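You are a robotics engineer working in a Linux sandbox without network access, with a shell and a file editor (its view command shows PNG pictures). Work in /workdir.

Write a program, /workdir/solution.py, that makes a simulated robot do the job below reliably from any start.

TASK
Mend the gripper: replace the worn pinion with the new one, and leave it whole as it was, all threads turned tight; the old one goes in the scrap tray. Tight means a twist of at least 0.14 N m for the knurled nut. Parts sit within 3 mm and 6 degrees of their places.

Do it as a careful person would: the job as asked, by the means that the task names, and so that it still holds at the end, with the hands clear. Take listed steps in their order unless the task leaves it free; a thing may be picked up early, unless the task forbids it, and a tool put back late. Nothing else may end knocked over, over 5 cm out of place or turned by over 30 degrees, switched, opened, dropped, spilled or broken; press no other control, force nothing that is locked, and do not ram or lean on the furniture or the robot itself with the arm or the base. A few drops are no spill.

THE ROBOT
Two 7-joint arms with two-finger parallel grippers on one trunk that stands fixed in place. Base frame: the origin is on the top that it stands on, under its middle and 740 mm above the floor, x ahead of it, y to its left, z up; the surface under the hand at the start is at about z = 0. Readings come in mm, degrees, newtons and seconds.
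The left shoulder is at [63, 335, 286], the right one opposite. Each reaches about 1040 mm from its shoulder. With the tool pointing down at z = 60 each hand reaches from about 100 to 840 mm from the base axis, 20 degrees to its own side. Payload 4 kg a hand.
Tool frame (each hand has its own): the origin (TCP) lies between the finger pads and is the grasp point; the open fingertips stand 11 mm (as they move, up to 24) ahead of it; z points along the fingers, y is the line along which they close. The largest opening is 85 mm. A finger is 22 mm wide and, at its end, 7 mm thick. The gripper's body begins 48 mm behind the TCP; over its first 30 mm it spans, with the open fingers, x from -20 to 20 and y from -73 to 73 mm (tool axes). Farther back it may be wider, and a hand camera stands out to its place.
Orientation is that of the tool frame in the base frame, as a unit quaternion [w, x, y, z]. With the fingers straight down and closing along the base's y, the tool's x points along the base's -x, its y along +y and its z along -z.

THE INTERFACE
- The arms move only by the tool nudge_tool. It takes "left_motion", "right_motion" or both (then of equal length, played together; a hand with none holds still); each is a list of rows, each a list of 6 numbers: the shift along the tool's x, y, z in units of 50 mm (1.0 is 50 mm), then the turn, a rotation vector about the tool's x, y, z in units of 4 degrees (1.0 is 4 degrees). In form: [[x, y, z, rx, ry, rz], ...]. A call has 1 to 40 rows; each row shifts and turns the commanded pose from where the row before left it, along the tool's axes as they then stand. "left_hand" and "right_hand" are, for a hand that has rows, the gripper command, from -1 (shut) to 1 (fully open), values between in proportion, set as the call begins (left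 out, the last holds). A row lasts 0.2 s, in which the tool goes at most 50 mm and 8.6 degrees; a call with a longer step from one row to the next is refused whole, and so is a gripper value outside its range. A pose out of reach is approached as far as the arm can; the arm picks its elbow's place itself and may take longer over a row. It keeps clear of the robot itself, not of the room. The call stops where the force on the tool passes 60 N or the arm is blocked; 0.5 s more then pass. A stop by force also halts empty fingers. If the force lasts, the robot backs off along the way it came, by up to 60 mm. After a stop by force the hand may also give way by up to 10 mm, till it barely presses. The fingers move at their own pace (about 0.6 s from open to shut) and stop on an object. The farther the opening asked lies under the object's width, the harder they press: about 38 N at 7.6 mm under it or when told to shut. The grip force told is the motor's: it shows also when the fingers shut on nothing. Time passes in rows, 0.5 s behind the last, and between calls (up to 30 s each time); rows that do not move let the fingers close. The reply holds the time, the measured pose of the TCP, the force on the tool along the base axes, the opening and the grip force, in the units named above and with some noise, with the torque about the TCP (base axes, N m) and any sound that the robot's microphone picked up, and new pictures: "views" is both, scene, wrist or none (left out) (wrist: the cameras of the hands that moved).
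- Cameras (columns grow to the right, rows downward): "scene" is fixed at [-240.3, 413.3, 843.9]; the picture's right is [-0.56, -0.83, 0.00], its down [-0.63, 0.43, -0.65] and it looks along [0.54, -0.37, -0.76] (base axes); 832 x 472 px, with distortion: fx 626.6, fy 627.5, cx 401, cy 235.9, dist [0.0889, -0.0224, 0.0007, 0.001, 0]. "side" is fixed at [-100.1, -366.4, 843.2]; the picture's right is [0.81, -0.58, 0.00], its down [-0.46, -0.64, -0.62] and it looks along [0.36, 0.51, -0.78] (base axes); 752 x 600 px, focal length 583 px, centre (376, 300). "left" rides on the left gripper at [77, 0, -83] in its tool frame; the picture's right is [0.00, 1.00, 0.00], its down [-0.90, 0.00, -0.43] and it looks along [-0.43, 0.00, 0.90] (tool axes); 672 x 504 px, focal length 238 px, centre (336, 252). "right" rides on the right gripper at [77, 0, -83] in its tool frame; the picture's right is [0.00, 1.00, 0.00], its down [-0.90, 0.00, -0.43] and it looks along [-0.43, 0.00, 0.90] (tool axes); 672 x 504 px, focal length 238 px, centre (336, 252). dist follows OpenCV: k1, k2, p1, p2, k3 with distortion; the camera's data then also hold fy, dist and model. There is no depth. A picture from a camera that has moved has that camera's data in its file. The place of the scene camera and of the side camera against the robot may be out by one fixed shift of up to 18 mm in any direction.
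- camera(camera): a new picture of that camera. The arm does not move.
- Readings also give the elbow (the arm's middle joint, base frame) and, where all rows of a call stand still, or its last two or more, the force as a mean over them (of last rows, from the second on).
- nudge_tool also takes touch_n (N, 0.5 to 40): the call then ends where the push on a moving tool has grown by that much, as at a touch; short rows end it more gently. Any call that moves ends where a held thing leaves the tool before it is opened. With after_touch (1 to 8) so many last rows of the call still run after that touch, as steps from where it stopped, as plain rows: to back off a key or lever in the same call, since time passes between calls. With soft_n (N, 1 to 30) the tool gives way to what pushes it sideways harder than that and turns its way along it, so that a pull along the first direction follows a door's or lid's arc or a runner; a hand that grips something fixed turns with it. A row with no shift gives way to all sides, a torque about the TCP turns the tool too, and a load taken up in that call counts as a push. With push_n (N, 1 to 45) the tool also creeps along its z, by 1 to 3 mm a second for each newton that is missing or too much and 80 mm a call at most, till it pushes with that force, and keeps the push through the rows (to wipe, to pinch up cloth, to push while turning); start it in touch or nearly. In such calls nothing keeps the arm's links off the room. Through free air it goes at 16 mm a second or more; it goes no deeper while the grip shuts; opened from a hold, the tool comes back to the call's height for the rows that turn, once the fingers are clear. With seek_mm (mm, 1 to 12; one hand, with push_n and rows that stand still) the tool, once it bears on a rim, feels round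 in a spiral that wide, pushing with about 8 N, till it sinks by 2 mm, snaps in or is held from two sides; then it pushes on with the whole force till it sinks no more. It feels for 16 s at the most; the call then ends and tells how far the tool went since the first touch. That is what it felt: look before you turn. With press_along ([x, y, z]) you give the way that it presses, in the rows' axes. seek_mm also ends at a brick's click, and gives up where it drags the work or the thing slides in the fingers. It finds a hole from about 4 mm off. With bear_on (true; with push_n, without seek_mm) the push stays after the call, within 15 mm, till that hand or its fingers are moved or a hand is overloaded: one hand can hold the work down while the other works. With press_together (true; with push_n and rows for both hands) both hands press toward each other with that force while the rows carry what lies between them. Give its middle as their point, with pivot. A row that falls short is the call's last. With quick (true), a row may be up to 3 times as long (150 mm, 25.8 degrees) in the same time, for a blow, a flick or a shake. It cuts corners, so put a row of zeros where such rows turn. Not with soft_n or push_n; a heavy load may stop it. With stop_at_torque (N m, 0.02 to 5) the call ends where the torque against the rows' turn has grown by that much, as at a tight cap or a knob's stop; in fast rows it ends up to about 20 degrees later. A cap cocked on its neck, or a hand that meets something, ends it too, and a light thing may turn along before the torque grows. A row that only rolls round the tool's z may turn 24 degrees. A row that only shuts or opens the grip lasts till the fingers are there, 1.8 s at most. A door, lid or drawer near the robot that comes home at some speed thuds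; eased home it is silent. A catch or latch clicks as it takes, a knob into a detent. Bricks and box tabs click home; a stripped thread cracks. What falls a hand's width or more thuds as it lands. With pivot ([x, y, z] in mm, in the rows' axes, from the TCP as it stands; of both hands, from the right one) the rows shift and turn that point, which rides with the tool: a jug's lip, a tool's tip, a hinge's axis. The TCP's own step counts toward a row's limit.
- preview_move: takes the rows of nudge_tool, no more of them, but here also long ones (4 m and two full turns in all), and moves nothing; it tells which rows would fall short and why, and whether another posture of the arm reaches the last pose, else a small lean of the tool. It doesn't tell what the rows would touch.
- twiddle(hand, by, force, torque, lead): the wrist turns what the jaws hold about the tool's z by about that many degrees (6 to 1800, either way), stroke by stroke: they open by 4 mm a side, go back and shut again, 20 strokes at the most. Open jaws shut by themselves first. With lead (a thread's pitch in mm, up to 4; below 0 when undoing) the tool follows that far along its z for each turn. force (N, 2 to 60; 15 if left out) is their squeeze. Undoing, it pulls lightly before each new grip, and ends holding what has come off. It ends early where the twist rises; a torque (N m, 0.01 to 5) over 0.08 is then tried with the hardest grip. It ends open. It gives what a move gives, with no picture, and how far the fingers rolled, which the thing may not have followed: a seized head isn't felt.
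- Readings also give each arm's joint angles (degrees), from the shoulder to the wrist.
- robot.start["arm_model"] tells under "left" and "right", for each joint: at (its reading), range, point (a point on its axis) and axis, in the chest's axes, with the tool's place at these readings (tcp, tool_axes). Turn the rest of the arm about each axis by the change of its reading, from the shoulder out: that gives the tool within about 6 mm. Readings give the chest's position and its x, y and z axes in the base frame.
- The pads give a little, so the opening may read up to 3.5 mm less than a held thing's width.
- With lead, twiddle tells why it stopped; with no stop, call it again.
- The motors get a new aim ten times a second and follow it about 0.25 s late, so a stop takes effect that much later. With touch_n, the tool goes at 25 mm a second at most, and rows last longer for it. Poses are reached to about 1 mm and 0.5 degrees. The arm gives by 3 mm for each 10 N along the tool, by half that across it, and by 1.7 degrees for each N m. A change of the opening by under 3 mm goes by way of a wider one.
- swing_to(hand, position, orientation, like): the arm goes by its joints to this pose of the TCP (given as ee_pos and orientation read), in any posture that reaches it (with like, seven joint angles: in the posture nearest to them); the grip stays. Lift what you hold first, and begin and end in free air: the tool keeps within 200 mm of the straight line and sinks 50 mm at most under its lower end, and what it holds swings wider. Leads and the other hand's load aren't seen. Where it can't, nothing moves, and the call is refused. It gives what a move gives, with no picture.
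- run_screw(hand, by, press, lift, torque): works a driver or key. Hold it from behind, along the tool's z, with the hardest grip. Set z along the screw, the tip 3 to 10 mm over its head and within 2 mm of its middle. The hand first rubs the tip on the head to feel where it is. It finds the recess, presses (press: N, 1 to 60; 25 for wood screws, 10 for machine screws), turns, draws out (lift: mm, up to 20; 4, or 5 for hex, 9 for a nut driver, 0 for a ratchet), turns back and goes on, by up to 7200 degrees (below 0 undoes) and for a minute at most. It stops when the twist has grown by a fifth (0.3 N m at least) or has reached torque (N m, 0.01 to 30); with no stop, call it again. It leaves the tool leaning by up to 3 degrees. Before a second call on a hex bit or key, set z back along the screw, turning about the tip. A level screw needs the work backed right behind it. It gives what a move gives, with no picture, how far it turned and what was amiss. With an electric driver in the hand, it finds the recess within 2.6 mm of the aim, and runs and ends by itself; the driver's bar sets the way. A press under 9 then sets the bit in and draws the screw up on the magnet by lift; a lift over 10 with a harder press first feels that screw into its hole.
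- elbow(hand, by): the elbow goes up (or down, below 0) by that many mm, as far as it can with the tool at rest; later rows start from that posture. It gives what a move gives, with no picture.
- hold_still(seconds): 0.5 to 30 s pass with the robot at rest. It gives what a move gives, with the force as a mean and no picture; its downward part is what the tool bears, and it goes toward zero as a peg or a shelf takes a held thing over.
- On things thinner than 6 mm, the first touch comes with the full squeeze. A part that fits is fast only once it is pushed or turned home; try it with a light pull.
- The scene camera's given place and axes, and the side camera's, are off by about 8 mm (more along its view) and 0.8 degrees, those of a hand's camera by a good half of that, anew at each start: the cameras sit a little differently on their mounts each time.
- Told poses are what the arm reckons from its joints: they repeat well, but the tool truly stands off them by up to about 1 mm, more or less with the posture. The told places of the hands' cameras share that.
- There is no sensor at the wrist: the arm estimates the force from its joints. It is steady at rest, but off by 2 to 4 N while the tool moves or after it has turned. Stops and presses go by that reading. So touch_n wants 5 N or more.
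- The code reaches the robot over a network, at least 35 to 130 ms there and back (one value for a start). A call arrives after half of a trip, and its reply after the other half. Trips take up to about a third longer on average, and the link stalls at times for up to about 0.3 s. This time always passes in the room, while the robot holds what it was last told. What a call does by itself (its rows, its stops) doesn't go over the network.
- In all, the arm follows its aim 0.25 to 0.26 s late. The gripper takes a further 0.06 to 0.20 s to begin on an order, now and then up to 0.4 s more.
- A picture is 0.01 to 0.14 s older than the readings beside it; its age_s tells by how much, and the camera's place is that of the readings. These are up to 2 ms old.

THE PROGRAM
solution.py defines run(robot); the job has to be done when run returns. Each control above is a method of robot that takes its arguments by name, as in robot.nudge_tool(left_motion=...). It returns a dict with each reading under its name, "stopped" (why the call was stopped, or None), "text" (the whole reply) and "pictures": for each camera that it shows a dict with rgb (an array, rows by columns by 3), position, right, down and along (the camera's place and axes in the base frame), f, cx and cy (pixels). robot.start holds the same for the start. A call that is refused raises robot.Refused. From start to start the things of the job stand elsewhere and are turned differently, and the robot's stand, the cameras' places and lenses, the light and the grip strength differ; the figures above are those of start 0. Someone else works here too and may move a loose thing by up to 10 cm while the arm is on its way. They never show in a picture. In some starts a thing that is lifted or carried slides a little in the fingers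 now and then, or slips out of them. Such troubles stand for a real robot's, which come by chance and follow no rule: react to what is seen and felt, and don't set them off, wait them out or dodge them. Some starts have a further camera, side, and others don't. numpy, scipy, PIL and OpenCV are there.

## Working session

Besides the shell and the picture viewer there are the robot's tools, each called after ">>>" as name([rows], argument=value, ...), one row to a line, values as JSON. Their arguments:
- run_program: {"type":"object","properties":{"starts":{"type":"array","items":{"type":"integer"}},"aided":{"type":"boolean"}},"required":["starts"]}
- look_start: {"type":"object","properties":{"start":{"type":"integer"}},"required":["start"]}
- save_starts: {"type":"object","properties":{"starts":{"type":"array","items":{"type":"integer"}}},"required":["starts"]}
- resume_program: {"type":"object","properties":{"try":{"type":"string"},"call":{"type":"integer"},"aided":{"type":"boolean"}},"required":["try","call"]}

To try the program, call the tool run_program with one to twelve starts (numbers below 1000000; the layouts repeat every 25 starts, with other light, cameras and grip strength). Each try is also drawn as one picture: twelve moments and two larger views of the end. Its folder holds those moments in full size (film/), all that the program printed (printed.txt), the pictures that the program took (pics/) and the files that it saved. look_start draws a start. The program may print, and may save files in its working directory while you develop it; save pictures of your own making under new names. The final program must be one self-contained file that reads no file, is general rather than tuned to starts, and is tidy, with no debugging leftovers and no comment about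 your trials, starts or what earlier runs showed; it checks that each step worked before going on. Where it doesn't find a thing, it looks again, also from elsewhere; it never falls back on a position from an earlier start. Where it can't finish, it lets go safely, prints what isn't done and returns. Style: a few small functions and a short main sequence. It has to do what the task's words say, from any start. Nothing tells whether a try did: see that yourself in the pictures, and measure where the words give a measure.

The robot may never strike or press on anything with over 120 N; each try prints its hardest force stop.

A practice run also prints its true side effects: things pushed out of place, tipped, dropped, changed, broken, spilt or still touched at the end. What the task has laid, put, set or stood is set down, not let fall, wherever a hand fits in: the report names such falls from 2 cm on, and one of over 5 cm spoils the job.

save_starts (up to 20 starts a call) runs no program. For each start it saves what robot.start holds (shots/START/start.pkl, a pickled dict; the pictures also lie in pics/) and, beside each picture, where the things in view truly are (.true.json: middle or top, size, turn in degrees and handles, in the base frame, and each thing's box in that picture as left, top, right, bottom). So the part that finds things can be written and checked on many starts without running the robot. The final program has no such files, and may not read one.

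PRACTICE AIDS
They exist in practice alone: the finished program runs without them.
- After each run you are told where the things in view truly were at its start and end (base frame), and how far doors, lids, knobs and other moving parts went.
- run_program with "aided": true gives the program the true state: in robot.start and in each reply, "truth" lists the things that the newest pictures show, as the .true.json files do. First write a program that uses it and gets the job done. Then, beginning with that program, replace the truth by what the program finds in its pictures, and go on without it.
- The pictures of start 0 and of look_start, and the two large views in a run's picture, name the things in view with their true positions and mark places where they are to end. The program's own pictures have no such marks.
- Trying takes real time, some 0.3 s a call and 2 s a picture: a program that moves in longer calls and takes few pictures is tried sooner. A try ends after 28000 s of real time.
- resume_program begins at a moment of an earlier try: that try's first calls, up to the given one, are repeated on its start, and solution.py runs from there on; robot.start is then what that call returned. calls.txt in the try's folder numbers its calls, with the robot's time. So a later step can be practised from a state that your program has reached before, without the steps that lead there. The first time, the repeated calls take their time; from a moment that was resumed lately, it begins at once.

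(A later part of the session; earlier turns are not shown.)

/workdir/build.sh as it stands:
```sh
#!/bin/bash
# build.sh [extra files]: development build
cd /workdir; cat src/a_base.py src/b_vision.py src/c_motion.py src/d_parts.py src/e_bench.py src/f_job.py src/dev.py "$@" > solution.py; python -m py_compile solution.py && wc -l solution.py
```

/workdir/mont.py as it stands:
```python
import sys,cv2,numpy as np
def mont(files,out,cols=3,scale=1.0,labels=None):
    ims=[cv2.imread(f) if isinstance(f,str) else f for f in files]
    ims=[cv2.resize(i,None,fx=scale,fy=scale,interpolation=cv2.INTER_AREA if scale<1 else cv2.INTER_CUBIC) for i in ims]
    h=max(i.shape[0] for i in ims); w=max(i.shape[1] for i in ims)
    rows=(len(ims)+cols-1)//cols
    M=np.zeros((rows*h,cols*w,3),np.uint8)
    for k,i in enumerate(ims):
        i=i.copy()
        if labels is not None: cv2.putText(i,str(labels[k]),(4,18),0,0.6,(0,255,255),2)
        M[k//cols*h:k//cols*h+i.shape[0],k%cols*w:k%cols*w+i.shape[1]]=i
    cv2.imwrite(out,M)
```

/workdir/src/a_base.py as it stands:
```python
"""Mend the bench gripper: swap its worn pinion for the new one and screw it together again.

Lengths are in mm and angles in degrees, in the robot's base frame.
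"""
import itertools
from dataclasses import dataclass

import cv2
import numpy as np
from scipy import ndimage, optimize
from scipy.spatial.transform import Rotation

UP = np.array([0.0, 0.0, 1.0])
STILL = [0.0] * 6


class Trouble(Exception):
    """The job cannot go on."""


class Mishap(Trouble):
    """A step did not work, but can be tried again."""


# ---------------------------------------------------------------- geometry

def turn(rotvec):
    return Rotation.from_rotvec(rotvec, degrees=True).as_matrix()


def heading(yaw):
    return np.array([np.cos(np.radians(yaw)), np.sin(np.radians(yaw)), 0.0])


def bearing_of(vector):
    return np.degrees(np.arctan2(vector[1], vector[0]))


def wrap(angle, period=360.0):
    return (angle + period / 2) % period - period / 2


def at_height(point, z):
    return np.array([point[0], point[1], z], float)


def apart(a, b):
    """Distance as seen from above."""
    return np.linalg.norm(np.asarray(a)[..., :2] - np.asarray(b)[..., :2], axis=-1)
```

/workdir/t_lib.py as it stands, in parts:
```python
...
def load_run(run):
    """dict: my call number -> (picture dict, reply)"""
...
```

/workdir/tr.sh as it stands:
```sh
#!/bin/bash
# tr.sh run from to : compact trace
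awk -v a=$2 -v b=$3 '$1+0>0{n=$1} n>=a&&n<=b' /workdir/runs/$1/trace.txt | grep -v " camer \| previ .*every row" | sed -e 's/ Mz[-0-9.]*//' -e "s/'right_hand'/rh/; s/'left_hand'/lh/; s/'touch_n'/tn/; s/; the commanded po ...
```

View /workdir/v/m.png

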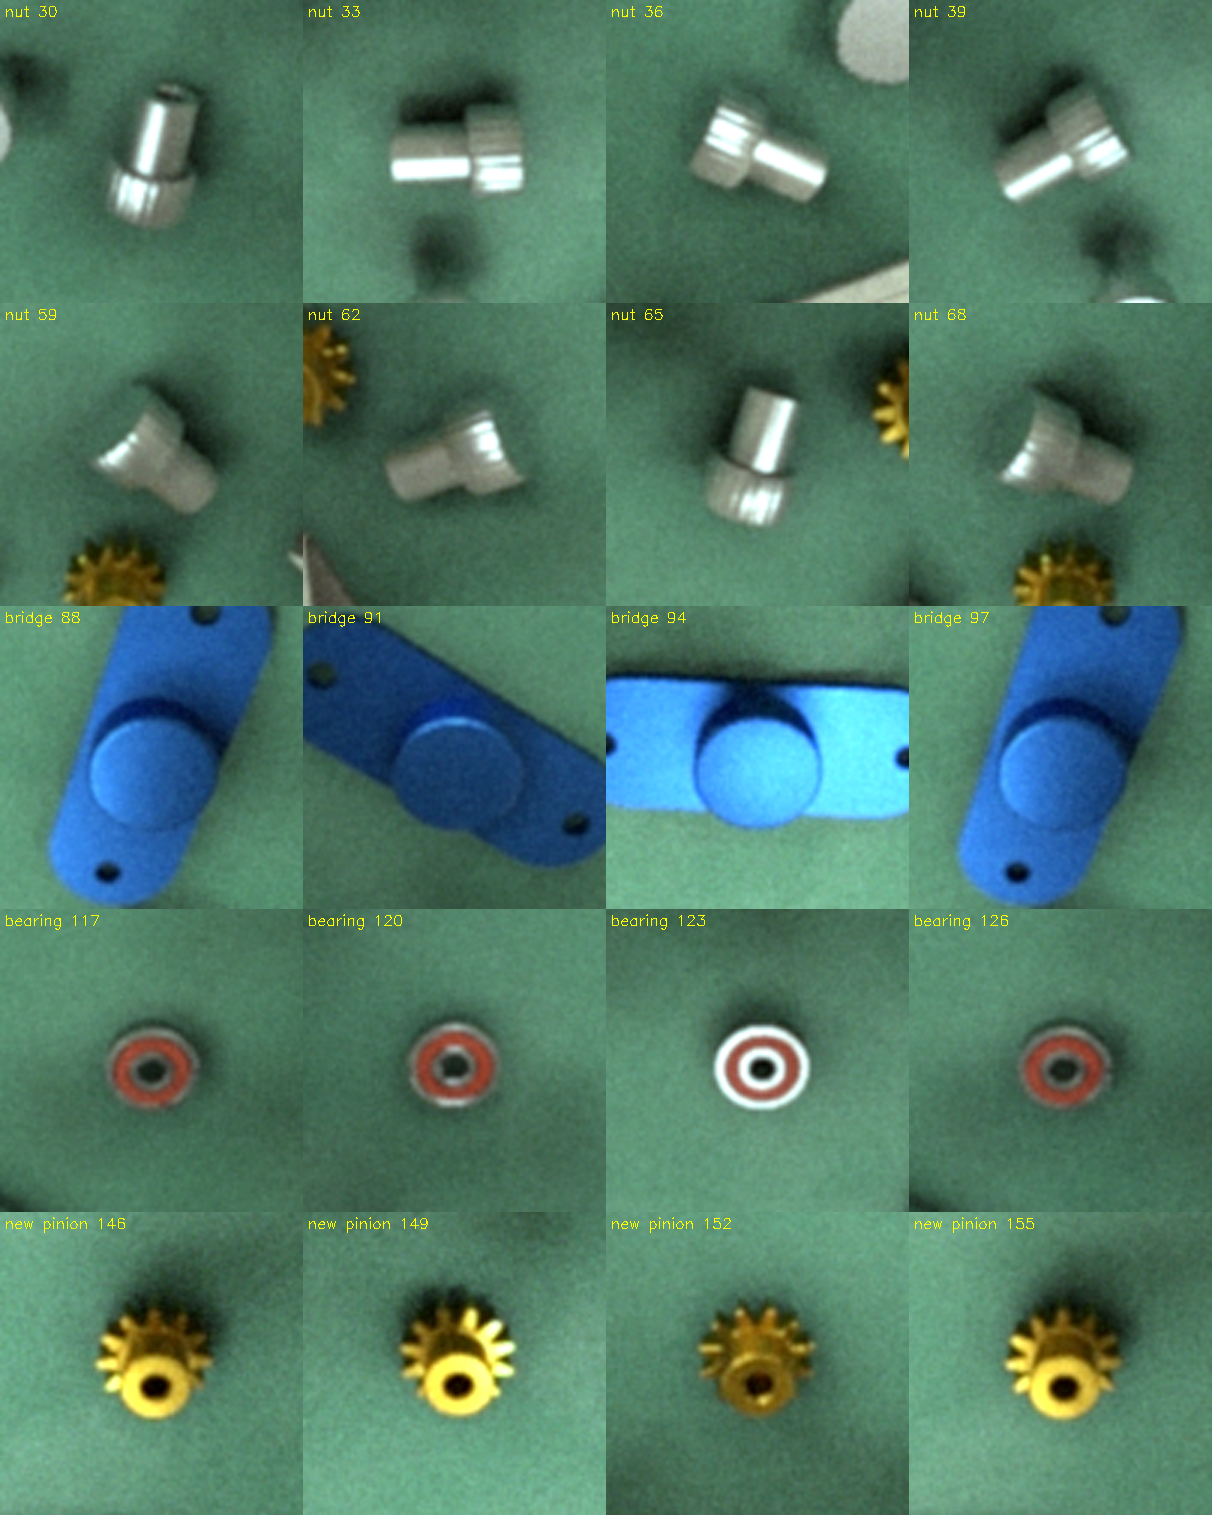

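```bash
cd /workdir; ./build.sh
```

```text
1079 solution.py
```

>>> run_program(starts=[0,1,2,3,4,5,6,8,9,10,12,15], aided=true)

```text
start 0: the program did not end by itself; ended at 65 s after 34 calls; force stops 0; side effects: none; picture: runs/014_start0/film.png
truly, at the start (base frame, mm): gripper housing middle [216.0, 82.0, 34.0], turned -49.0 degrees; finger rack middle [217.0, 71.0, 52.0], turned -49.0 degrees; finger rack middle [214.0, 94.0, 52.0], turned 131.0 degrees; pinion middle [31.0, 81.0, 11.0], turned 100.0 degrees; bearing bridge middle [216.0, 82.0, 61.0], turned -49.0 degrees; knurled nut middle [188.0, 58.0, 73.0], turned -49.0 degrees; knurled nut middle [244.0, 107.0, 73.0], turned -49.0 degrees; worn pinion middle [216.0, 82.0, 37.0], turned -49.0 degrees; scrap tray top [200.0, -170.0, 4.0], turned 90.0 degrees; leaflet middle [466.0, 99.0, 133.0], turned -80.0 degrees; scrap tray middle [200.0, -170.0, 8.0], turned -90.0 degrees; spares dish middle [200.0, 320.0, 8.0], turned -90.0 degrees
truly, at the end (base frame, mm): gripper housing middle [216.0, 82.0, 34.0], turned -49.0 degrees; finger rack middle [217.0, 71.0, 52.0], turned -49.0 degrees; finger rack middle [214.0, 94.0, 52.0], turned 131.0 degrees; pinion middle [31.0, 81.0, 11.0], turned 100.0 degrees; bearing bridge middle [216.0, 82.0, 61.0], turned -49.0 degrees; knurled nut middle [188.0, 58.0, 73.0], turned -49.0 degrees; knurled nut middle [244.0, 107.0, 73.0], turned -49.0 degrees; worn pinion middle [216.0, 82.0, 37.0], turned -49.0 degrees; scrap tray top [200.0, -170.0, 4.0], turned 90.0 degrees; leaflet middle [466.0, 99.0, 133.0], turned -80.0 degrees; spares dish middle [200.0, 320.0, 8.0], turned -90.0 degrees; scrap tray middle [200.0, -170.0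, 8.0], turned -90.0 degrees

start 1: the program did not end by itself; ended at 59 s after 37 calls; force stops 0; side effects: none; picture: runs/014_start1/film.png
truly, at the start (base frame, mm): gripper housing middle [162.0, 69.0, 34.0], turned -97.0 degrees; finger rack middle [154.0, 60.0, 52.0], turned -97.0 degrees; finger rack middle [170.0, 78.0, 52.0], turned 83.0 degrees; pinion middle [284.0, 13.0, 11.0], turned 133.0 degrees; bearing bridge middle [162.0, 69.0, 61.0], turned -97.0 degrees; knurled nut middle [125.0, 73.0, 73.0], turned -97.0 degrees; knurled nut middle [199.0, 64.0, 73.0], turned -97.0 degrees; worn pinion middle [162.0, 69.0, 37.0], turned -97.0 degrees; scrap tray top [200.0, -170.0, 4.0], turned 90.0 degrees; leaflet middle [430.0, 1.0, 133.0], turned -89.0 degrees; scrap tray middle [200.0, -170.0, 8.0], turned -90.0 degrees; spares dish middle [200.0, 320.0, 8.0], turned -90.0 degrees
truly, at the end (base frame, mm): gripper housing middle [162.0, 69.0, 34.0], turned -97.0 degrees; finger rack middle [154.0, 60.0, 52.0], turned -97.0 degrees; finger rack middle [170.0, 78.0, 52.0], turned 83.0 degrees; pinion middle [284.0, 13.0, 11.0], turned 133.0 degrees; bearing bridge middle [162.0, 69.0, 61.0], turned -97.0 degrees; knurled nut middle [125.0, 73.0, 73.0], turned -97.0 degrees; knurled nut middle [199.0, 64.0, 73.0], turned -97.0 degrees; worn pinion middle [162.0, 69.0, 37.0], turned -97.0 degrees; scrap tray top [200.0, -170.0, 4.0], turned 90.0 degrees; scrap tray middle [200.0, -170.0, 8.0], turned -90.0 degrees; spares dish middle [200.0, 320.0, 8.0], turned -90.0 degrees; leaflet middle [430.0, 1.0, 133.0], turned -89.0 degrees

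start 2: the simulator could not run this start; take another

start 3: the simulator could not run this start; take another

start 4: the program ran to its end; ended at 893 s after 359 calls; force stops 0; side effects: none; picture: runs/014_start4/film.png
truly, at the start (base frame, mm): gripper housing middle [238.0, 39.0, 34.0], turned -74.0 degrees; finger rack middle [234.0, 28.0, 52.0], turned -74.0 degrees; finger rack middle [241.0, 51.0, 52.0], turned 106.0 degrees; pinion middle [124.0, 96.0, 11.0], turned 12.0 degrees; bearing bridge middle [238.0, 39.0, 61.0], turned -74.0 degrees; knurled nut middle [202.0, 29.0, 73.0], turned -74.0 degrees; knurled nut middle [273.0, 49.0, 73.0], turned -74.0 degrees; worn pinion middle [238.0, 39.0, 37.0], turned -74.0 degrees; scrap tray top [200.0, -170.0, 4.0], turned 90.0 degrees; leaflet middle [464.0, 52.0, 133.0], turned -94.0 degrees; scrap tray middle [200.0, -170.0, 8.0], turned -90.0 degrees; spares dish middle [200.0, 320.0, 8.0], turned -90.0 degrees
truly, at the end (base frame, mm): gripper housing middle [237.0, 39.0, 34.0], turned -74.0 degrees; finger rack middle [233.0, 28.0, 52.0], turned -74.0 degrees; finger rack middle [240.0, 51.0, 52.0], turned 106.0 degrees; pinion middle [237.0, 40.0, 37.0], turned 14.0 degrees; bearing bridge middle [236.0, 40.0, 61.0], turned -75.0 degrees; knurled nut middle [201.0, 29.0, 73.0], turned -178.0 degrees; knurled nut middle [272.0, 50.0, 73.0], turned -175.0 degrees; worn pinion middle [215.0, -156.0, 15.0], turned -86.0 degrees; scrap tray top [200.0, -170.0, 4.0], turned 90.0 degrees; spares dish middle [200.0, 320.0, 8.0], turned -90.0 degrees
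done
real 1596 sim 893.4 calls 359

start 5: the program did not end by itself; ended at 55 s after 32 calls; force stops 0; side effects: none; picture: runs/014_start5/film.png
truly, at the start (base frame, mm): gripper housing middle [156.0, 67.0, 34.0], turned -101.0 degrees; finger rack middle [148.0, 59.0, 52.0], turned -101.0 degrees; finger rack middle [164.0, 76.0, 52.0], turned 79.0 degrees; pinion middle [201.0, 208.0, 11.0], turned 6.0 degrees; bearing bridge middle [156.0, 67.0, 61.0], turned -101.0 degrees; knurled nut middle [120.0, 74.0, 73.0], turned -101.0 degrees; knurled nut middle [192.0, 60.0, 73.0], turned -101.0 degrees; worn pinion middle [156.0, 67.0, 37.0], turned -101.0 degrees; scrap tray top [200.0, -170.0, 4.0], turned 90.0 degrees; leaflet middle [435.0, 100.0, 133.0], turned -90.0 degrees; scrap tray middle [200.0, -170.0, 8.0], turned -90.0 degrees
truly, at the end (base frame, mm): gripper housing middle [156.0, 67.0, 34.0], turned -101.0 degrees; finger rack middle [148.0, 59.0, 52.0], turned -101.0 degrees; finger rack middle [164.0, 76.0, 52.0], turned 79.0 degrees; pinion middle [201.0, 208.0, 11.0], turned 6.0 degrees; bearing bridge middle [156.0, 67.0, 61.0], turned -101.0 degrees; knurled nut middle [120.0, 74.0, 73.0], turned -101.0 degrees; knurled nut middle [192.0, 60.0, 73.0], turned -101.0 degrees; worn pinion middle [156.0, 67.0, 37.0], turned -101.0 degrees; scrap tray top [200.0, -170.0, 4.0], turned 90.0 degrees; spares dish middle [200.0, 320.0, 8.0], turned -90.0 degrees; leaflet middle [435.0, 100.0, 133.0], turned -90.0 degrees; scrap tray middle [200.0, -170.0, 8.0], turned -90.0 degrees

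start 6: the program ran to its end; ended at 146 s after 57 calls; force stops 1, the hardest at 60 N; side effects: none; picture: runs/014_start6/film.png
truly, at the start (base frame, mm): gripper housing middle [225.0, 49.0, 34.0], turned -66.0 degrees; finger rack middle [223.0, 37.0, 52.0], turned -66.0 degrees; finger rack middle [227.0, 60.0, 52.0], turned 114.0 degrees; pinion middle [57.0, 242.0, 11.0], turned 130.0 degrees; bearing bridge middle [225.0, 49.0, 61.0], turned -66.0 degrees; knurled nut middle [191.0, 34.0, 73.0], turned -66.0 degrees; knurled nut middle [259.0, 64.0, 73.0], turned -66.0 degrees; worn pinion middle [225.0, 49.0, 37.0], turned -66.0 degrees; scrap tray top [200.0, -170.0, 4.0], turned 90.0 degrees; leaflet middle [474.0, 37.0, 133.0], turned -98.0 degrees; scrap tray middle [200.0, -170.0, 8.0], turned -90.0 degrees; spares dish middle [200.0, 320.0, 8.0], turned -90.0 degrees
truly, at the end (base frame, mm): gripper housing middle [225.0, 49.0, 34.0], turned -66.0 degrees; finger rack middle [223.0, 37.0, 52.0], turned -66.0 degrees; finger rack middle [227.0, 60.0, 52.0], turned 114.0 degrees; pinion middle [57.0, 242.0, 11.0], turned 130.0 degrees; bearing bridge middle [225.0, 49.0, 61.0], turned -66.0 degrees; knurled nut middle [191.0, 34.0, 73.0], turned -66.0 degrees; knurled nut middle [259.0, 64.0, 73.0], turned -66.0 degrees; worn pinion middle [225.0, 49.0, 37.0], turned -66.0 degrees; scrap tray top [200.0, -170.0, 4.0], turned 90.0 degrees; spares dish middle [200.0, 320.0, 8.0], turned -90.0 degrees; leaflet middle [474.0, 37.0, 133.0], turned -98.0 degrees
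Not finished: the right hand did not get where it was sent
real 700 sim 146.4 calls 57

start 8: the program ran to its end; ended at 989 s after 415 calls; force stops 0; side effects: none; picture: runs/014_start8/film.png
truly, at the start (base frame, mm): gripper housing middle [192.0, 58.0, 34.0], turned -117.0 degrees; finger rack middle [182.0, 52.0, 52.0], turned -117.0 degrees; finger rack middle [202.0, 63.0, 52.0], turned 63.0 degrees; pinion middle [26.0, 106.0, 11.0], turned 90.0 degrees; bearing bridge middle [192.0, 58.0, 61.0], turned -117.0 degrees; knurled nut middle [159.0, 74.0, 73.0], turned -117.0 degrees; knurled nut middle [225.0, 41.0, 73.0], turned -117.0 degrees; worn pinion middle [192.0, 58.0, 37.0], turned -117.0 degrees; scrap tray top [200.0, -170.0, 4.0], turned 90.0 degrees; leaflet middle [457.0, -12.0, 133.0], turned -100.0 degrees; scrap tray middle [200.0, -170.0, 8.0], turned -90.0 degrees; spares dish middle [200.0, 320.0, 8.0], turned -90.0 degrees
truly, at the end (base frame, mm): gripper housing middle [192.0, 58.0, 34.0], turned -117.0 degrees; finger rack middle [182.0, 52.0, 52.0], turned -117.0 degrees; finger rack middle [203.0, 63.0, 52.0], turned 63.0 degrees; pinion middle [192.0, 57.0, 37.0], turned 92.0 degrees; bearing bridge middle [193.0, 57.0, 61.0], turned -117.0 degrees; knurled nut middle [159.0, 74.0, 73.0], turned 144.0 degrees; knurled nut middle [225.0, 41.0, 73.0], turned 138.0 degrees; worn pinion middle [216.0, -163.0, 15.0], turned 124.0 degrees; scrap tray top [200.0, -170.0, 4.0], turned 90.0 degrees; spares dish middle [200.0, 320.0, 8.0], turned -90.0 degrees
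worn pinion: it is not in the tray
new pinion: it does not go on
done
real 1733 sim 989.0 calls 415

start 9: the program ran to its end; ended at 149 s after 61 calls; force stops 1, the hardest at 60 N; side effects: none; picture: runs/014_start9/film.png
truly, at the start (base frame, mm): gripper housing middle [166.0, 46.0, 34.0], turned -101.0 degrees; finger rack middle [158.0, 37.0, 52.0], turned -101.0 degrees; finger rack middle [174.0, 54.0, 52.0], turned 79.0 degrees; pinion middle [98.0, 229.0, 11.0], turned 16.0 degrees; bearing bridge middle [166.0, 46.0, 61.0], turned -101.0 degrees; knurled nut middle [130.0, 52.0, 73.0], turned -101.0 degrees; knurled nut middle [202.0, 39.0, 73.0], turned -101.0 degrees; worn pinion middle [166.0, 46.0, 37.0], turned -101.0 degrees; scrap tray top [200.0, -270.0, 4.0], turned 90.0 degrees; leaflet middle [468.0, -15.0, 133.0], turned -99.0 degrees; spares dish middle [200.0, 220.0, 8.0], turned -90.0 degrees; scrap tray middle [200.0, -270.0, 8.0], turned -90.0 degrees
truly, at the end (base frame, mm): gripper housing middle [166.0, 46.0, 34.0], turned -101.0 degrees; finger rack middle [158.0, 37.0, 52.0], turned -101.0 degrees; finger rack middle [174.0, 54.0, 52.0], turned 79.0 degrees; pinion middle [98.0, 229.0, 11.0], turned 16.0 degrees; bearing bridge middle [166.0, 46.0, 61.0], turned -101.0 degrees; knurled nut middle [130.0, 52.0, 73.0], turned -101.0 degrees; knurled nut middle [202.0, 39.0, 73.0], turned -101.0 degrees; worn pinion middle [166.0, 46.0, 37.0], turned -101.0 degrees; scrap tray top [200.0, -270.0, 4.0], turned 90.0 degrees; spares dish middle [200.0, 220.0, 8.0], turned -90.0 degrees
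Not finished: the right hand did not get where it was sent
real 707 sim 148.8 calls 61

start 10: the program ran to its end; ended at 959 s after 393 calls; force stops 0; side effects: none; picture: runs/014_start10/film.png
truly, at the start (base frame, mm): gripper housing middle [211.0, 74.0, 34.0], turned -108.0 degrees; finger rack middle [202.0, 66.0, 52.0], turned -108.0 degrees; finger rack middle [221.0, 81.0, 52.0], turned 72.0 degrees; pinion middle [116.0, 221.0, 11.0], turned -149.0 degrees; bearing bridge middle [211.0, 74.0, 61.0], turned -108.0 degrees; knurled nut middle [176.0, 85.0, 73.0], turned -108.0 degrees; knurled nut middle [247.0, 63.0, 73.0], turned -108.0 degrees; worn pinion middle [211.0, 74.0, 37.0], turned -108.0 degrees; scrap tray top [200.0, -170.0, 4.0], turned 90.0 degrees; leaflet middle [448.0, 11.0, 133.0], turned -103.0 degrees; scrap tray middle [200.0, -170.0, 8.0], turned -90.0 degrees; spares dish middle [200.0, 320.0, 8.0], turned -90.0 degrees
truly, at the end (base frame, mm): gripper housing middle [212.0, 73.0, 34.0], turned -108.0 degrees; finger rack middle [202.0, 66.0, 52.0], turned -108.0 degrees; finger rack middle [221.0, 81.0, 52.0], turned 73.0 degrees; pinion middle [212.0, 74.0, 37.0], turned -167.0 degrees; bearing bridge middle [212.0, 73.0, 61.0], turned -108.0 degrees; knurled nut middle [176.0, 85.0, 73.0], turned 138.0 degrees; knurled nut middle [247.0, 62.0, 73.0], turned 160.0 degrees; worn pinion middle [217.0, -154.0, 15.0], turned -104.0 degrees; scrap tray top [200.0, -170.0, 4.0], turned 90.0 degrees; spares dish middle [200.0, 320.0, 8.0], turned -90.0 degrees
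new pinion: it does not go on
done
real 1689 sim 958.6 calls 393

start 12: the program ran to its end; ended at 1001 s after 540 calls; force stops 0; side effects: none; picture: runs/014_start12/film.png
truly, at the start (base frame, mm): gripper housing middle [166.0, 21.0, 34.0], turned -60.0 degrees; finger rack middle [166.0, 9.0, 52.0], turned -60.0 degrees; finger rack middle [167.0, 33.0, 52.0], turned 120.0 degrees; pinion middle [130.0, 185.0, 15.0], turned 16.0 degrees; bearing bridge middle [166.0, 21.0, 61.0], turned -60.0 degrees; knurled nut middle [134.0, 2.0, 73.0], turned -60.0 degrees; knurled nut middle [199.0, 39.0, 73.0], turned -60.0 degrees; worn pinion middle [166.0, 21.0, 37.0], turned -60.0 degrees; scrap tray top [200.0, -270.0, 4.0], turned 90.0 degrees; leaflet middle [425.0, -24.0, 133.0], turned -81.0 degrees; scrap tray middle [200.0, -270.0, 8.0], turned -90.0 degrees; spares dish middle [153.0, 226.0, 8.0], turned -90.0 degrees
truly, at the end (base frame, mm): gripper housing middle [166.0, 20.0, 34.0], turned -61.0 degrees; finger rack middle [165.0, 8.0, 52.0], turned -61.0 degrees; finger rack middle [167.0, 32.0, 52.0], turned 120.0 degrees; pinion middle [166.0, 21.0, 37.0], turned -1.0 degrees; bearing bridge middle [166.0, 21.0, 61.0], turned -61.0 degrees; knurled nut middle [134.0, 2.0, 73.0], turned -145.0 degrees; knurled nut middle [198.0, 39.0, 73.0], turned -147.0 degrees; worn pinion middle [221.0, -264.0, 15.0], turned -116.0 degrees; scrap tray top [200.0, -270.0, 4.0], turned 90.0 degrees; scrap tray middle [200.0, -270.0, 8.0], turned -90.0 degrees
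done
real 1849 sim 1000.8 calls 540

start 15: the program did not end by itself; ended at 62 s after 36 calls; force stops 0; side effects: none; picture: runs/014_start15/film.png
truly, at the start (base frame, mm): gripper housing middle [136.0, 39.0, 34.0], turned -103.0 degrees; finger rack middle [127.0, 31.0, 52.0], turned -103.0 degrees; finger rack middle [144.0, 47.0, 52.0], turned 77.0 degrees; pinion middle [295.0, 101.0, 11.0], turned -74.0 degrees; bearing bridge middle [136.0, 39.0, 61.0], turned -103.0 degrees; knurled nut middle [100.0, 47.0, 73.0], turned -103.0 degrees; knurled nut middle [172.0, 31.0, 73.0], turned -103.0 degrees; worn pinion middle [136.0, 39.0, 37.0], turned -103.0 degrees; scrap tray top [200.0, -170.0, 4.0], turned 90.0 degrees; leaflet middle [465.0, 31.0, 133.0], turned -92.0 degrees; scrap tray middle [200.0, -170.0, 8.0], turned -90.0 degrees; spares dish middle [200.0, 320.0, 8.0], turned -90.0 degrees
truly, at the end (base frame, mm): gripper housing middle [136.0, 39.0, 34.0], turned -103.0 degrees; finger rack middle [127.0, 31.0, 52.0], turned -103.0 degrees; finger rack middle [144.0, 47.0, 52.0], turned 77.0 degrees; pinion middle [295.0, 101.0, 11.0], turned -74.0 degrees; bearing bridge middle [136.0, 39.0, 61.0], turned -103.0 degrees; knurled nut middle [100.0, 47.0, 73.0], turned -103.0 degrees; knurled nut middle [172.0, 31.0, 73.0], turned -103.0 degrees; worn pinion middle [136.0, 39.0, 37.0], turned -103.0 degrees; scrap tray top [200.0, -170.0, 4.0], turned 90.0 degrees; scrap tray middle [200.0, -170.0, 8.0], turned -90.0 degrees; spares dish middle [200.0, 320.0, 8.0], turned -90.0 degrees; leaflet middle [465.0, 31.0, 133.0], turned -92.0 degrees
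```

```bash
cd /workdir; free -m; cat /sys/fs/cgroup/memory.max /sys/fs/cgroup/memory.peak 2>/dev/null; cat /sys/fs/cgroup/memory.events 2>/dev/null; for s in 0 1 5 15; do echo "== $s"; ls runs/014_start$s; cat runs/014_start$s/printed.txt | tail -5; tail -2 runs/014_start$s/trace.txt | cut -c1-200; done; ls runs | tail -14; df -h /workdir | tail -1
```

```text
               total        used        free      shared  buff/cache   available
Mem:            3984         322        3632          13         249        3662
Swap:              0           0           0
== 0
calls.txt
film
film.png
pics
printed.txt
solution.py
trace.txt
32 previ r1  every row is in reach
33 nudge r8 {'right_hand': 1.0} t63.9 [214.4,78.1,129.7] [139.3,0.0,0.0] F[1.8,4.3,-1.0] Mz0.24 g85.2/0.1 J[70,29,1,104,-1,47,-109]
== 1
calls.txt
film
film.png
pics
printed.txt
solution.py
trace.txt
36 nudge r6 {'right_hand': 1.0} t58.2 [122.8,71.3,134.7] [-174.0,-0.0,0.2] F[-4.6,-3.3,1.1] Mz0.51 g85.2/0.0 J[72,26,-12,108,7,46,-82]
37 camer r0  
== 5
calls.txt
film
film.png
pics
printed.txt
solution.py
trace.txt
   # lid [153.99, 68.41, 72.0] -11.95 0.53
32 previ r1  every row is in reach
== 15
calls.txt
film
film.png
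pics
printed.txt
solution.py
trace.txt
35 camer r0  
   # lid [136.38, 46.27, 58.62] -12.77 0.47
012_start7
013_start7
014_start0
014_start1
014_start10
014_start12
014_start15
014_start2
014_start3
014_start4
014_start5
014_start6
014_start8
014_start9
/dev/vda        252G  2.1G   80G   3% /
```

```bash
cd /workdir; J=1 W=260 ./tr.sh 014_start6 44 60; echo; J=1 W=260 ./tr.sh 014_start9 44 62
```

```text
45 r10 {rh: 0.65} t117.9 [161.7,63.1,124.9] [-105.2,0.1,-0.1] F[-4.1,-1.0,-0.8] g70.4/0.0 J[57,30,-26,109,18,45,-17]
48 r12 {rh: 0.65} t122.3 [162.1,63.9,77.0] [0.1,0.2,-0.2] F[0.0,0.4,1.0] g70.1/0.0 J[42,44,-51,111,46,49,62]
   # locate new pinion [161.27, 64.27, 22.0] [168.16, 73.26, 8.9] 12.77 0.14 TRUE [57.0, 242.0, 11.0] yaw 130.0 tilt 0
51 r20 {rh: 0.65} t131.6 [350.4,100.2,324.4] [-123.8,-0.1,-0.1] F[-5.1,-0.7,-2.7] g70.1/0.1 J[42,32,-27,63,14,88,-10]
54 r25 {rh: 0.65} t139.8 [595.0,-307.4,72.8] [-179.6,29.9,0.2] F[-3.4,0.5,-1.6] g70.4/0.1 J[7,36,5,119,12,-5,-15]
57 r26 {rh: 0.65} t146.4 [593.5,-316.4,246.3] [-122.3,14.3,2.6] F[-4.5,0.3,-3.0] g70.1/0.0 J[-26,31,-33,84,7,59,52] STOP stopped in row 18 (right hand): the force on the tool passed its limit at 60 N (the readings are from after th !stops so far: 1,the hardest

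44 previ r14  right hand would fall short: row 14 (row 14: the arm would meet the other arm; short by 10.0 mm and 6.0 degrees; no clear posture reaches the last pos
45 previ r14  right hand would fall short: row 14 (row 14: the arm would meet the other arm; short by 7.0 mm and 3.0 degrees; no clear posture reaches the last pose
46 previ r14  right hand would fall short: row 2,3,4,5,6,7,8,9,10,11,12,13,14 (row 2: the arm would meet the robot's body; short by 1.0 mm and 12.0 degr
48 r31 {rh: 0.65} t124.7 [110.8,221.0,75.8] [-14.8,20.1,0.1] F[1.0,1.2,0.7] g69.9/0.0 J[47,59,-52,83,29,53,67]
49 elbow r0 {'by': 68.51} t127.9 [110.7,221.1,75.9] [-14.9,20.1,0.0] F[0.1,2.4,0.9] g70.3/0.0 J[66,48,-12,84,-14,50,100]
   # locate new pinion [100.03, 225.36, 22.0] [113.18, 231.48, 4.58] -3.25 0.22 TRUE [98.0, 229.0, 11.0] yaw 16.0 tilt 0
52 r17 {rh: 0.65} t136.0 [250.1,28.7,326.0] [-117.9,0.2,-0.1] F[0.8,2.6,-0.3] g69.9/0.2 J[79,13,22,88,-5,79,6]
55 r5 {rh: 0.65} t139.1 [200.1,129.0,325.4] [-106.8,-14.9,-0.0] F[-0.6,-0.7,0.5] g70.3/0.1 J[82,36,19,56,-9,105,7]
58 r6 {rh: 0.65} t142.8 [350.3,98.9,326.4] [-123.8,0.2,-0.0] F[0.6,2.0,0.5] g70.3/0.0 J[69,30,24,65,-12,87,9]
61 r26 {rh: 0.65} t148.8 [578.3,-396.9,296.9] [139.8,6.1,-1.9] F[0.5,4.1,-0.2] g69.9/0.1 J[25,32,54,77,-26,77,-12] STOP stopped in row 19 (right hand): the force on the tool passed its limit at 60 N (the readings are from after th !stops so far: 1,the hardest 
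```

```bash
cd /workdir; dmesg 2>/dev/null | grep -i "oom\|killed" | tail -5; ls runs/014_start9/film runs/014_start9/pics; grep -n "^61" -A2 runs/014_start9/trace.txt | cut -c200-700
```

```text
runs/014_start9/film:
00_0s.png
01_17s.png
02_24s.png
03_37s.png
04_51s.png
05_57s.png
06_96s.png
07_102s.png
08_114s.png
09_131s.png
10_139s.png
11_149s.png

runs/014_start9/pics:
000_left.json
000_left.png
000_right.json
000_right.png
000_scene.json
000_scene.png
000_side.json
000_side.png
009_right.json
009_right.png
014_right.json
014_right.png
019_right.json
019_right.png
022_right.json
022_right.png
026_right.json
026_right.png
030_right.json
030_right.png
034_right.json
034_right.png
038_right.json
038_right.png
043_right.json
043_right.png
047_right.json
047_right.png
051_right.json
051_right.png
055_right.json
055_right.png
064_right.json
064_right.png
068_right.json
068_right.png
072_right.json
072_right.png
075_right.json
075_right.png
l passed its limit at 60 N (the readings are from after th !stops so far: 1,the hardest at 60 N
```

View /workdir/runs/014_start9/film.png

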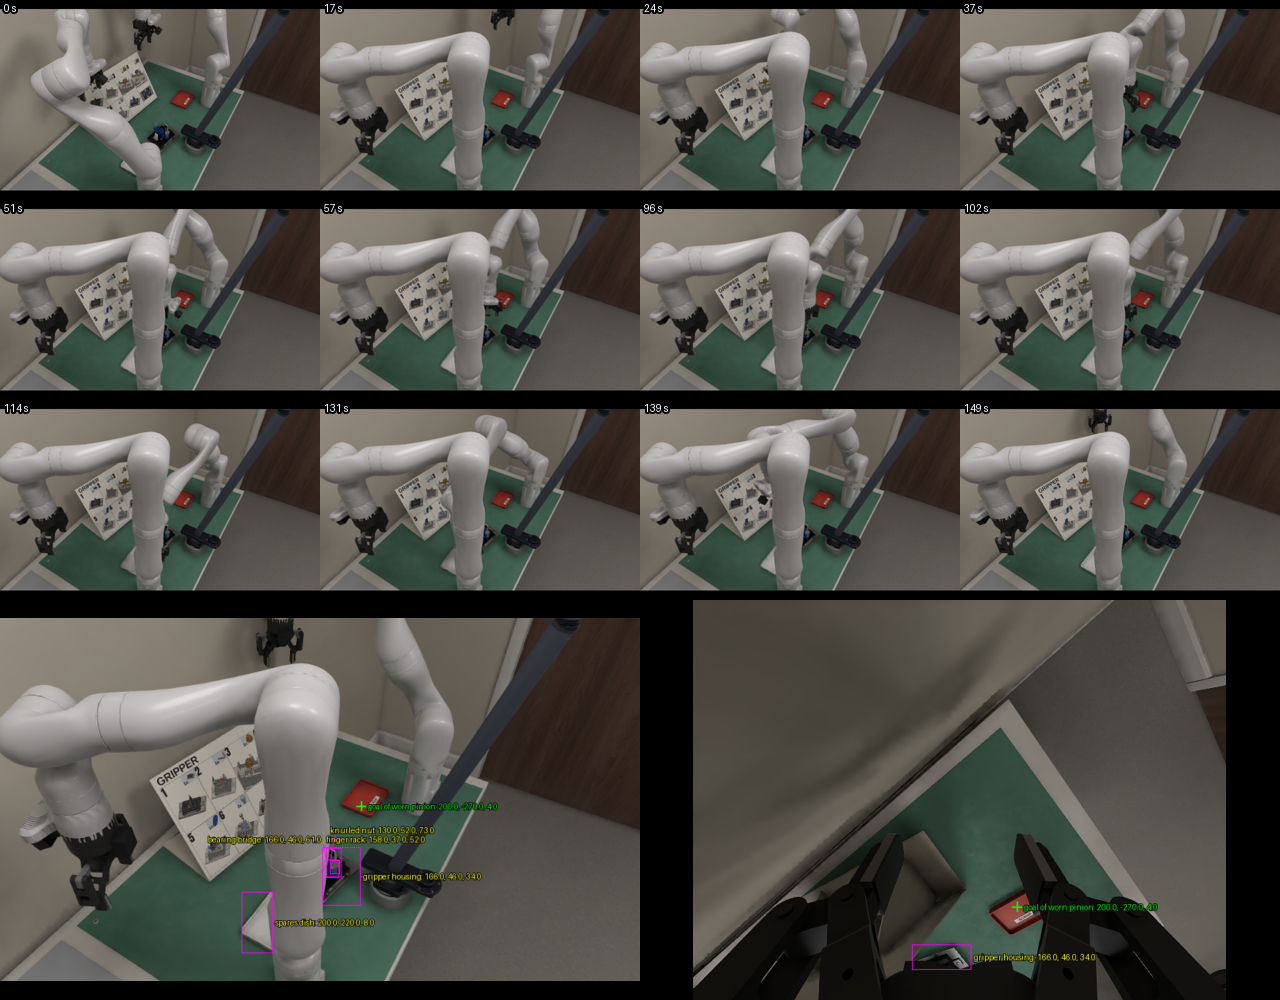

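```bash
cd /workdir; grep -n "camer\|# locate" runs/014_start9/trace.txt | tail -8 | cut -c1-150; W=230 ./tr.sh 014_start9 38 44;  python - <<'E'
from t_lib import *
r9=load_run('014_start9'); r6=load_run('014_start6')
print(list(r9[0]),list(r6[0]))
ims=[cv2.imread(r9[0][n][0]['file']) for n in list(r9[0])[11:13]]+[cv2.imread(r6[0][n][0]['file']) for n in list(r6[0])[1:3]]
cv2.imwrite('v/m.png',np.vstack([np.hstack(ims[:2]),np.hstack(ims[2:])]))
E
```

```text
42:36 camer r0  
46:39 camer r0  
51:42 camer r0  
59:50 camer r0  
60:   # locate new pinion [100.03, 225.36, 22.0] [113.18, 231.48, 4.58] -3.25 0.22 TRUE [98.0, 229.0, 11.0] yaw 16.0 tilt 0
63:53 camer r0  
66:56 camer r0  
69:59 camer r0  
38 r6 {rh: 1.0} t107.2 [126.0,42.9,135.7] [-175.5,-0.0,0.1] F[0.5,3.4,-0.3] g85.1/0.2
   # lid [167.55, 46.33, 74.37] -10.55 0.47
   # calibration [0.49, -1.13, 4.54, -0.05, 0.07, 0.16, 166.13, 45.51, -10.34] [-0.04, 0.2, 0.12, -0.61, 0.35, 0.15, -0.1, 0.26, 0.11, 0.47, -0.35, 0.53, 0.01, 0.18, -0.13, 0.16, 0.19, -0.45, 0.3, 0.09, -0.86, 0.08, -0.62, -1.48, 
41 r8 {rh: 0.65} t114.1 [99.7,224.8,77.0] [149.9,0.2,0.2] F[0.5,1.5,0.6] g69.9/0.0
43 previ r13  right hand would fall short: row 2,3,4,5,6,7,8,9,10,11,12,13 (row 2: the arm would meet the robot's body; short by 0.0 mm and 14.0 degrees;
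44 previ r14  right hand would fall short: row 14 (row 14: the arm would meet the other arm; short by 10.0 mm and 6.0 degrees; no clear posture reaches the last pos
[7, 11, 15, 18, 21, 24, 27, 30, 33, 36, 39, 42, 50, 53, 56, 59] [7, 10, 13, 16, 19, 22, 25, 28, 31, 34, 37, 40, 43, 46, 49, 52, 55]
```

View /workdir/v/m.png

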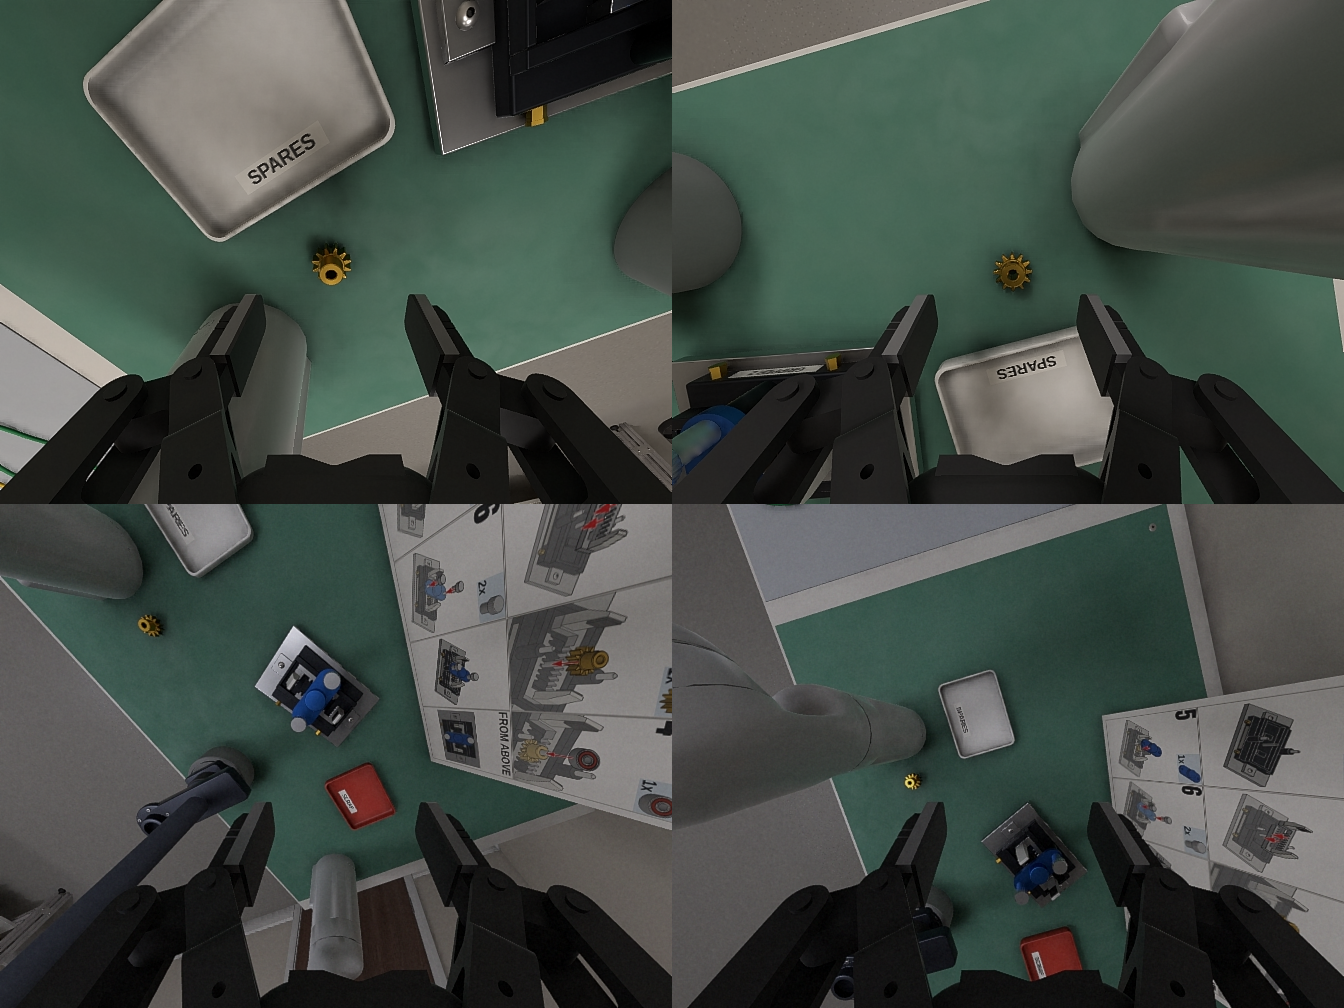

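```bash
cd /workdir; for s in 4 8 10 12; do echo "== $s"; awk '$1+0>0{n=$1} /# (locate|seen_at|slide_on|MISHAP|tray|set_down)/{print n,$0} /STOP/&&!/touch/{print substr($0,1,40), substr($0,index($0,"STOP"),120)}' runs/014_start$s/trace.txt | sed -e 's/   # //; s/, /,/g' | cut -c1-170; done | grep -v "seen_at\|set_down" 
```

```text
== 4
44 locate new pinion [130.6,91.07,22.0] [124.38,96.45,22.87] 11.92 0.51 TRUE [124.0,96.0,11.0] yaw 12.0 tilt 0
184 tray [203.16,-170.23,10.0] 0.9599999785423279
190 locate new pinion [124.38,96.45,22.87] [124.39,96.29,22.99] 11.71 0.53 TRUE [124.0,96.0,11.0] yaw 12.0 tilt 0
199 slide_on new pinion [237.54,38.91,62.0,-99.5,0.0,0.0] 1.3
208 locate bearing [302.0,174.0,7.0] [303.07,173.53,8.06] 5.0 0.45 TRUE [303.0,174.0,4.0] yaw -84.0 tilt 0
217 slide_on bearing [237.54,38.91,72.5,-109.5,0.0,0.0] 1.0
226 locate bridge [332.0,-250.0,18.0] [330.71,-250.68,17.76] -39.21 0.56 TRUE [331.0,-250.0,9.0] yaw -129.0 tilt 0
235 slide_on bridge [237.54,38.91,83.5,-109.5,0.0,0.0] 0.6
244 locate nut [208.0,172.0,30.0] [207.15,170.44,28.84] 132.08 0.46 TRUE [208.0,171.0,15.0] yaw -140.0 tilt 0
253 slide_on nut [201.88,29.03,101.7,-111.59,0.0,0.0] -0.6
291 twidd r0 {'by': 900,'lead': 1.0,'tor STOP the twist at the wrist rose to the torque asked for !fingers rolled: 316.0  !strokes: 4
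300 locate nut [294.0,-88.0,30.0] [293.28,-88.41,30.03] 109.89 0.47 TRUE [293.0,-88.0,15.0] yaw -160.0 tilt 0
309 slide_on nut [273.19,48.8,101.7,-119.4,0.0,0.0] 1.9
348 twidd r0 {'by': 900,'lead': 1.0,'tor STOP the twist at the wrist rose to the torque asked for !fingers rolled: 326.0  !strokes: 4
357 locate nut [273.19,48.8,88.0] [272.27,49.34,88.22] 15.5 0.59 TRUE [272.0,50.0,73.0] yaw -175.0 tilt 0
== 8
44 locate new pinion [30.11,103.05,22.0] [25.27,106.2,21.66] -0.3 0.5 TRUE [26.0,106.0,11.0] yaw 90.0 tilt 0
184 tray [202.81,-176.94,10.0] 0.17000000178813934
184 MISHAP worn pinion it is not in the tray
192 locate worn pinion [216.46,-162.31,26.0] [215.34,-162.29,26.0] -109.8 0.59 TRUE [215.0,-163.0,15.0] yaw 168.0 tilt 0
209 locate worn pinion [192.0,208.0,22.0] [192.49,208.61,22.33] -109.8 0.64 TRUE [193.0,208.0,11.0] yaw 168.0 tilt 0
220 tray [202.81,-176.94,10.0] 1.0
226 locate new pinion [25.27,106.2,21.66] [25.28,106.48,22.52] -0.53 0.5 TRUE [26.0,106.0,11.0] yaw 90.0 tilt 0
235 slide_on new pinion [191.52,57.87,62.0,-82.19,0.0,0.0] 2.3
243 MISHAP new pinion it does not go on
251 locate new pinion [192.0,210.0,22.0] [192.37,209.43,22.33] 9.53 0.53 TRUE [193.0,209.0,11.0] yaw 69.0 tilt 0
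261 slide_on new pinion [191.52,57.87,62.0,-82.19,0.0,0.0] 0.4
270 locate bearing [258.0,-46.0,7.0] [258.44,-45.85,7.36] -65.0 0.58 TRUE [259.0,-47.0,4.0] yaw -155.0 tilt 0
279 slide_on bearing [191.52,57.87,72.5,-82.19,0.0,0.0] -0.7
288 locate bridge [290.0,198.0,18.0] [290.45,198.53,18.16] -64.63 0.65 TRUE [291.0,198.0,9.0] yaw -155.0 tilt 0
297 slide_on bridge [191.52,57.87,83.5,-82.19,0.0,0.0] 1.3
306 locate nut [288.0,12.0,30.0] [289.57,12.06,29.87] 66.49 0.74 TRUE [290.0,11.0,15.0] yaw 158.0 tilt 0
315 slide_on nut [158.61,74.77,101.7,-103.68,0.0,0.0] -0.3
353 twidd r0 {'by': 900,'lead': 1.0,'tor STOP the twist at the wrist rose to the torque asked for !fingers rolled: 341.0  !strokes: 4
362 locate nut [120.0,152.0,30.0] [120.61,154.38,29.21] 106.71 0.66 TRUE [122.0,154.0,15.0] yaw -168.0 tilt 0
371 slide_on nut [224.43,40.96,101.7,-113.9,0.0,0.0] -0.7
409 twidd r0 {'by': 900,'lead': 1.0,'tor STOP the twist at the wrist rose to the torque asked for !fingers rolled: 342.0  !strokes: 4
== 10
47 locate new pinion [118.71,216.48,22.0] [115.65,220.64,21.8] 0.76 0.64 TRUE [116.0,221.0,11.0] yaw -149.0 tilt 0
187 tray [204.13,-169.06,10.0] 0.9700000286102295
200 locate new pinion [115.65,220.64,21.8] [115.3,220.42,22.05] 0.74 0.55 TRUE [116.0,221.0,11.0] yaw -149.0 tilt 0
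213 slide_on new pinion [211.41,73.45,62.0,-142.82,0.0,0.0] 32.3
221 MISHAP new pinion it does not go on
229 locate new pinion [268.0,-66.0,22.0] [267.23,-67.3,21.61] -7.71 0.55 TRUE [267.0,-67.0,11.0] yaw -158.0 tilt 0
238 slide_on new pinion [211.41,73.45,62.0,-142.82,0.0,0.0] -0.8
247 locate bearing [168.0,-56.0,7.0] [167.79,-55.71,7.51] -10.0 0.47 TRUE [168.0,-56.0,4.0] yaw -100.0 tilt 0
256 slide_on bearing [211.41,73.45,72.5,-142.82,0.0,0.0] 0.3
266 locate bridge [312.0,218.0,18.0] [313.12,217.46,17.6] 5.07 0.59 TRUE [313.0,218.0,9.0] yaw -85.0 tilt 0
275 slide_on bridge [211.41,73.45,83.5,-142.82,0.0,0.0] 2.4
285 locate nut [120.0,138.0,30.0] [119.01,136.59,29.43] 107.83 0.52 TRUE [119.0,137.0,15.0] yaw -165.0 tilt 0
294 slide_on nut [176.19,84.77,101.7,-105.65,0.0,0.0] 0.0
332 twidd r0 {'by': 900,'lead': 1.0,'tor STOP the twist at the wrist rose to the torque asked for !fingers rolled: 332.0  !strokes: 4
341 locate nut [298.0,-6.0,30.0] [298.1,-6.43,29.72] 87.63 0.55 TRUE [298.0,-6.0,15.0] yaw 176.0 tilt 0
350 slide_on nut [246.63,62.12,101.7,-115.45,0.0,0.0] -0.2
388 twidd r0 {'by': 900,'lead': 1.0,'tor STOP the twist at the wrist rose to the torque asked for !fingers rolled: 316.0  !strokes: 4
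== 12
44 locate new pinion [133.27,181.88,22.0] [130.8,184.64,25.46] -14.23 0.51 TRUE [130.0,185.0,15.0] yaw 16.0 tilt 0
184 tray [201.52,-271.56,10.0] 0.949999988079071
190 locate new pinion [130.8,184.64,25.46] [130.71,184.53,25.51] -13.82 0.51 TRUE [130.0,185.0,15.0] yaw 16.0 tilt 0
199 slide_on new pinion [166.63,20.65,62.0,-85.26,0.0,0.0] 1.1
208 locate bearing [254.0,194.0,7.0] [254.47,194.3,6.94] 20.0 0.52 TRUE [254.0,194.0,4.0] yaw -70.0 tilt 0
217 slide_on bearing [166.63,20.65,72.5,-95.26,0.0,0.0] 8.0
227 locate bridge [256.0,-124.0,18.0] [254.57,-124.39,17.65] -10.38 0.66 TRUE [254.0,-124.0,9.0] yaw -100.0 tilt 0
236 slide_on bridge [166.63,20.65,83.5,-95.26,0.0,0.0] 0.2
245 locate nut [260.0,72.0,30.0] [259.55,70.69,29.29] 122.34 0.72 TRUE [260.0,71.0,15.0] yaw -140.0 tilt 0
254 slide_on nut [134.5,2.3,101.7,-102.61,0.0,0.0] -0.4
292 twidd r0 {'by': 900,'lead': 1.0,'tor STOP the twist at the wrist rose to the torque asked for !fingers rolled: 300.0  !strokes: 4
301 locate nut [234.0,132.0,30.0] [241.84,122.09,27.06] 145.32 0.15 TRUE [221.0,106.0,15.0] yaw -120.0 tilt 0
307 locate nut [216.13,-22.81,30.0] [227.02,-27.53,16.0] 22.72 0.22 TRUE [134.0,2.0,73.0] yaw -145.0 tilt 0
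313 locate nut [125.09,-73.76,30.0] [118.97,-60.19,48.07] 76.28 0.07 TRUE [134.0,2.0,73.0] yaw -145.0 tilt 0
319 locate nut [172.43,-65.51,30.0] [169.47,-57.31,27.69] 31.75 0.2 TRUE [134.0,2.0,73.0] yaw -145.0 tilt 0
325 locate nut [154.11,46.52,30.0] [163.06,38.78,19.73] 39.47 0.18 TRUE [134.0,2.0,73.0] yaw -145.0 tilt 0
331 locate nut [97.74,-61.29,30.0] [108.04,-52.71,38.96] -108.86 0.06 TRUE [134.0,2.0,73.0] yaw -145.0 tilt 0
487 locate nut [225.48,106.46,30.0] [220.47,105.62,29.13] -44.13 0.64 TRUE [221.0,106.0,15.0] yaw -120.0 tilt 0
496 slide_on nut [198.75,39.0,101.7,-110.59,0.0,0.0] 2.9
535 twidd r0 {'by': 900,'lead': 1.0,'tor STOP the twist at the wrist rose to the torque asked for !fingers rolled: 316.0  !strokes: 4
```

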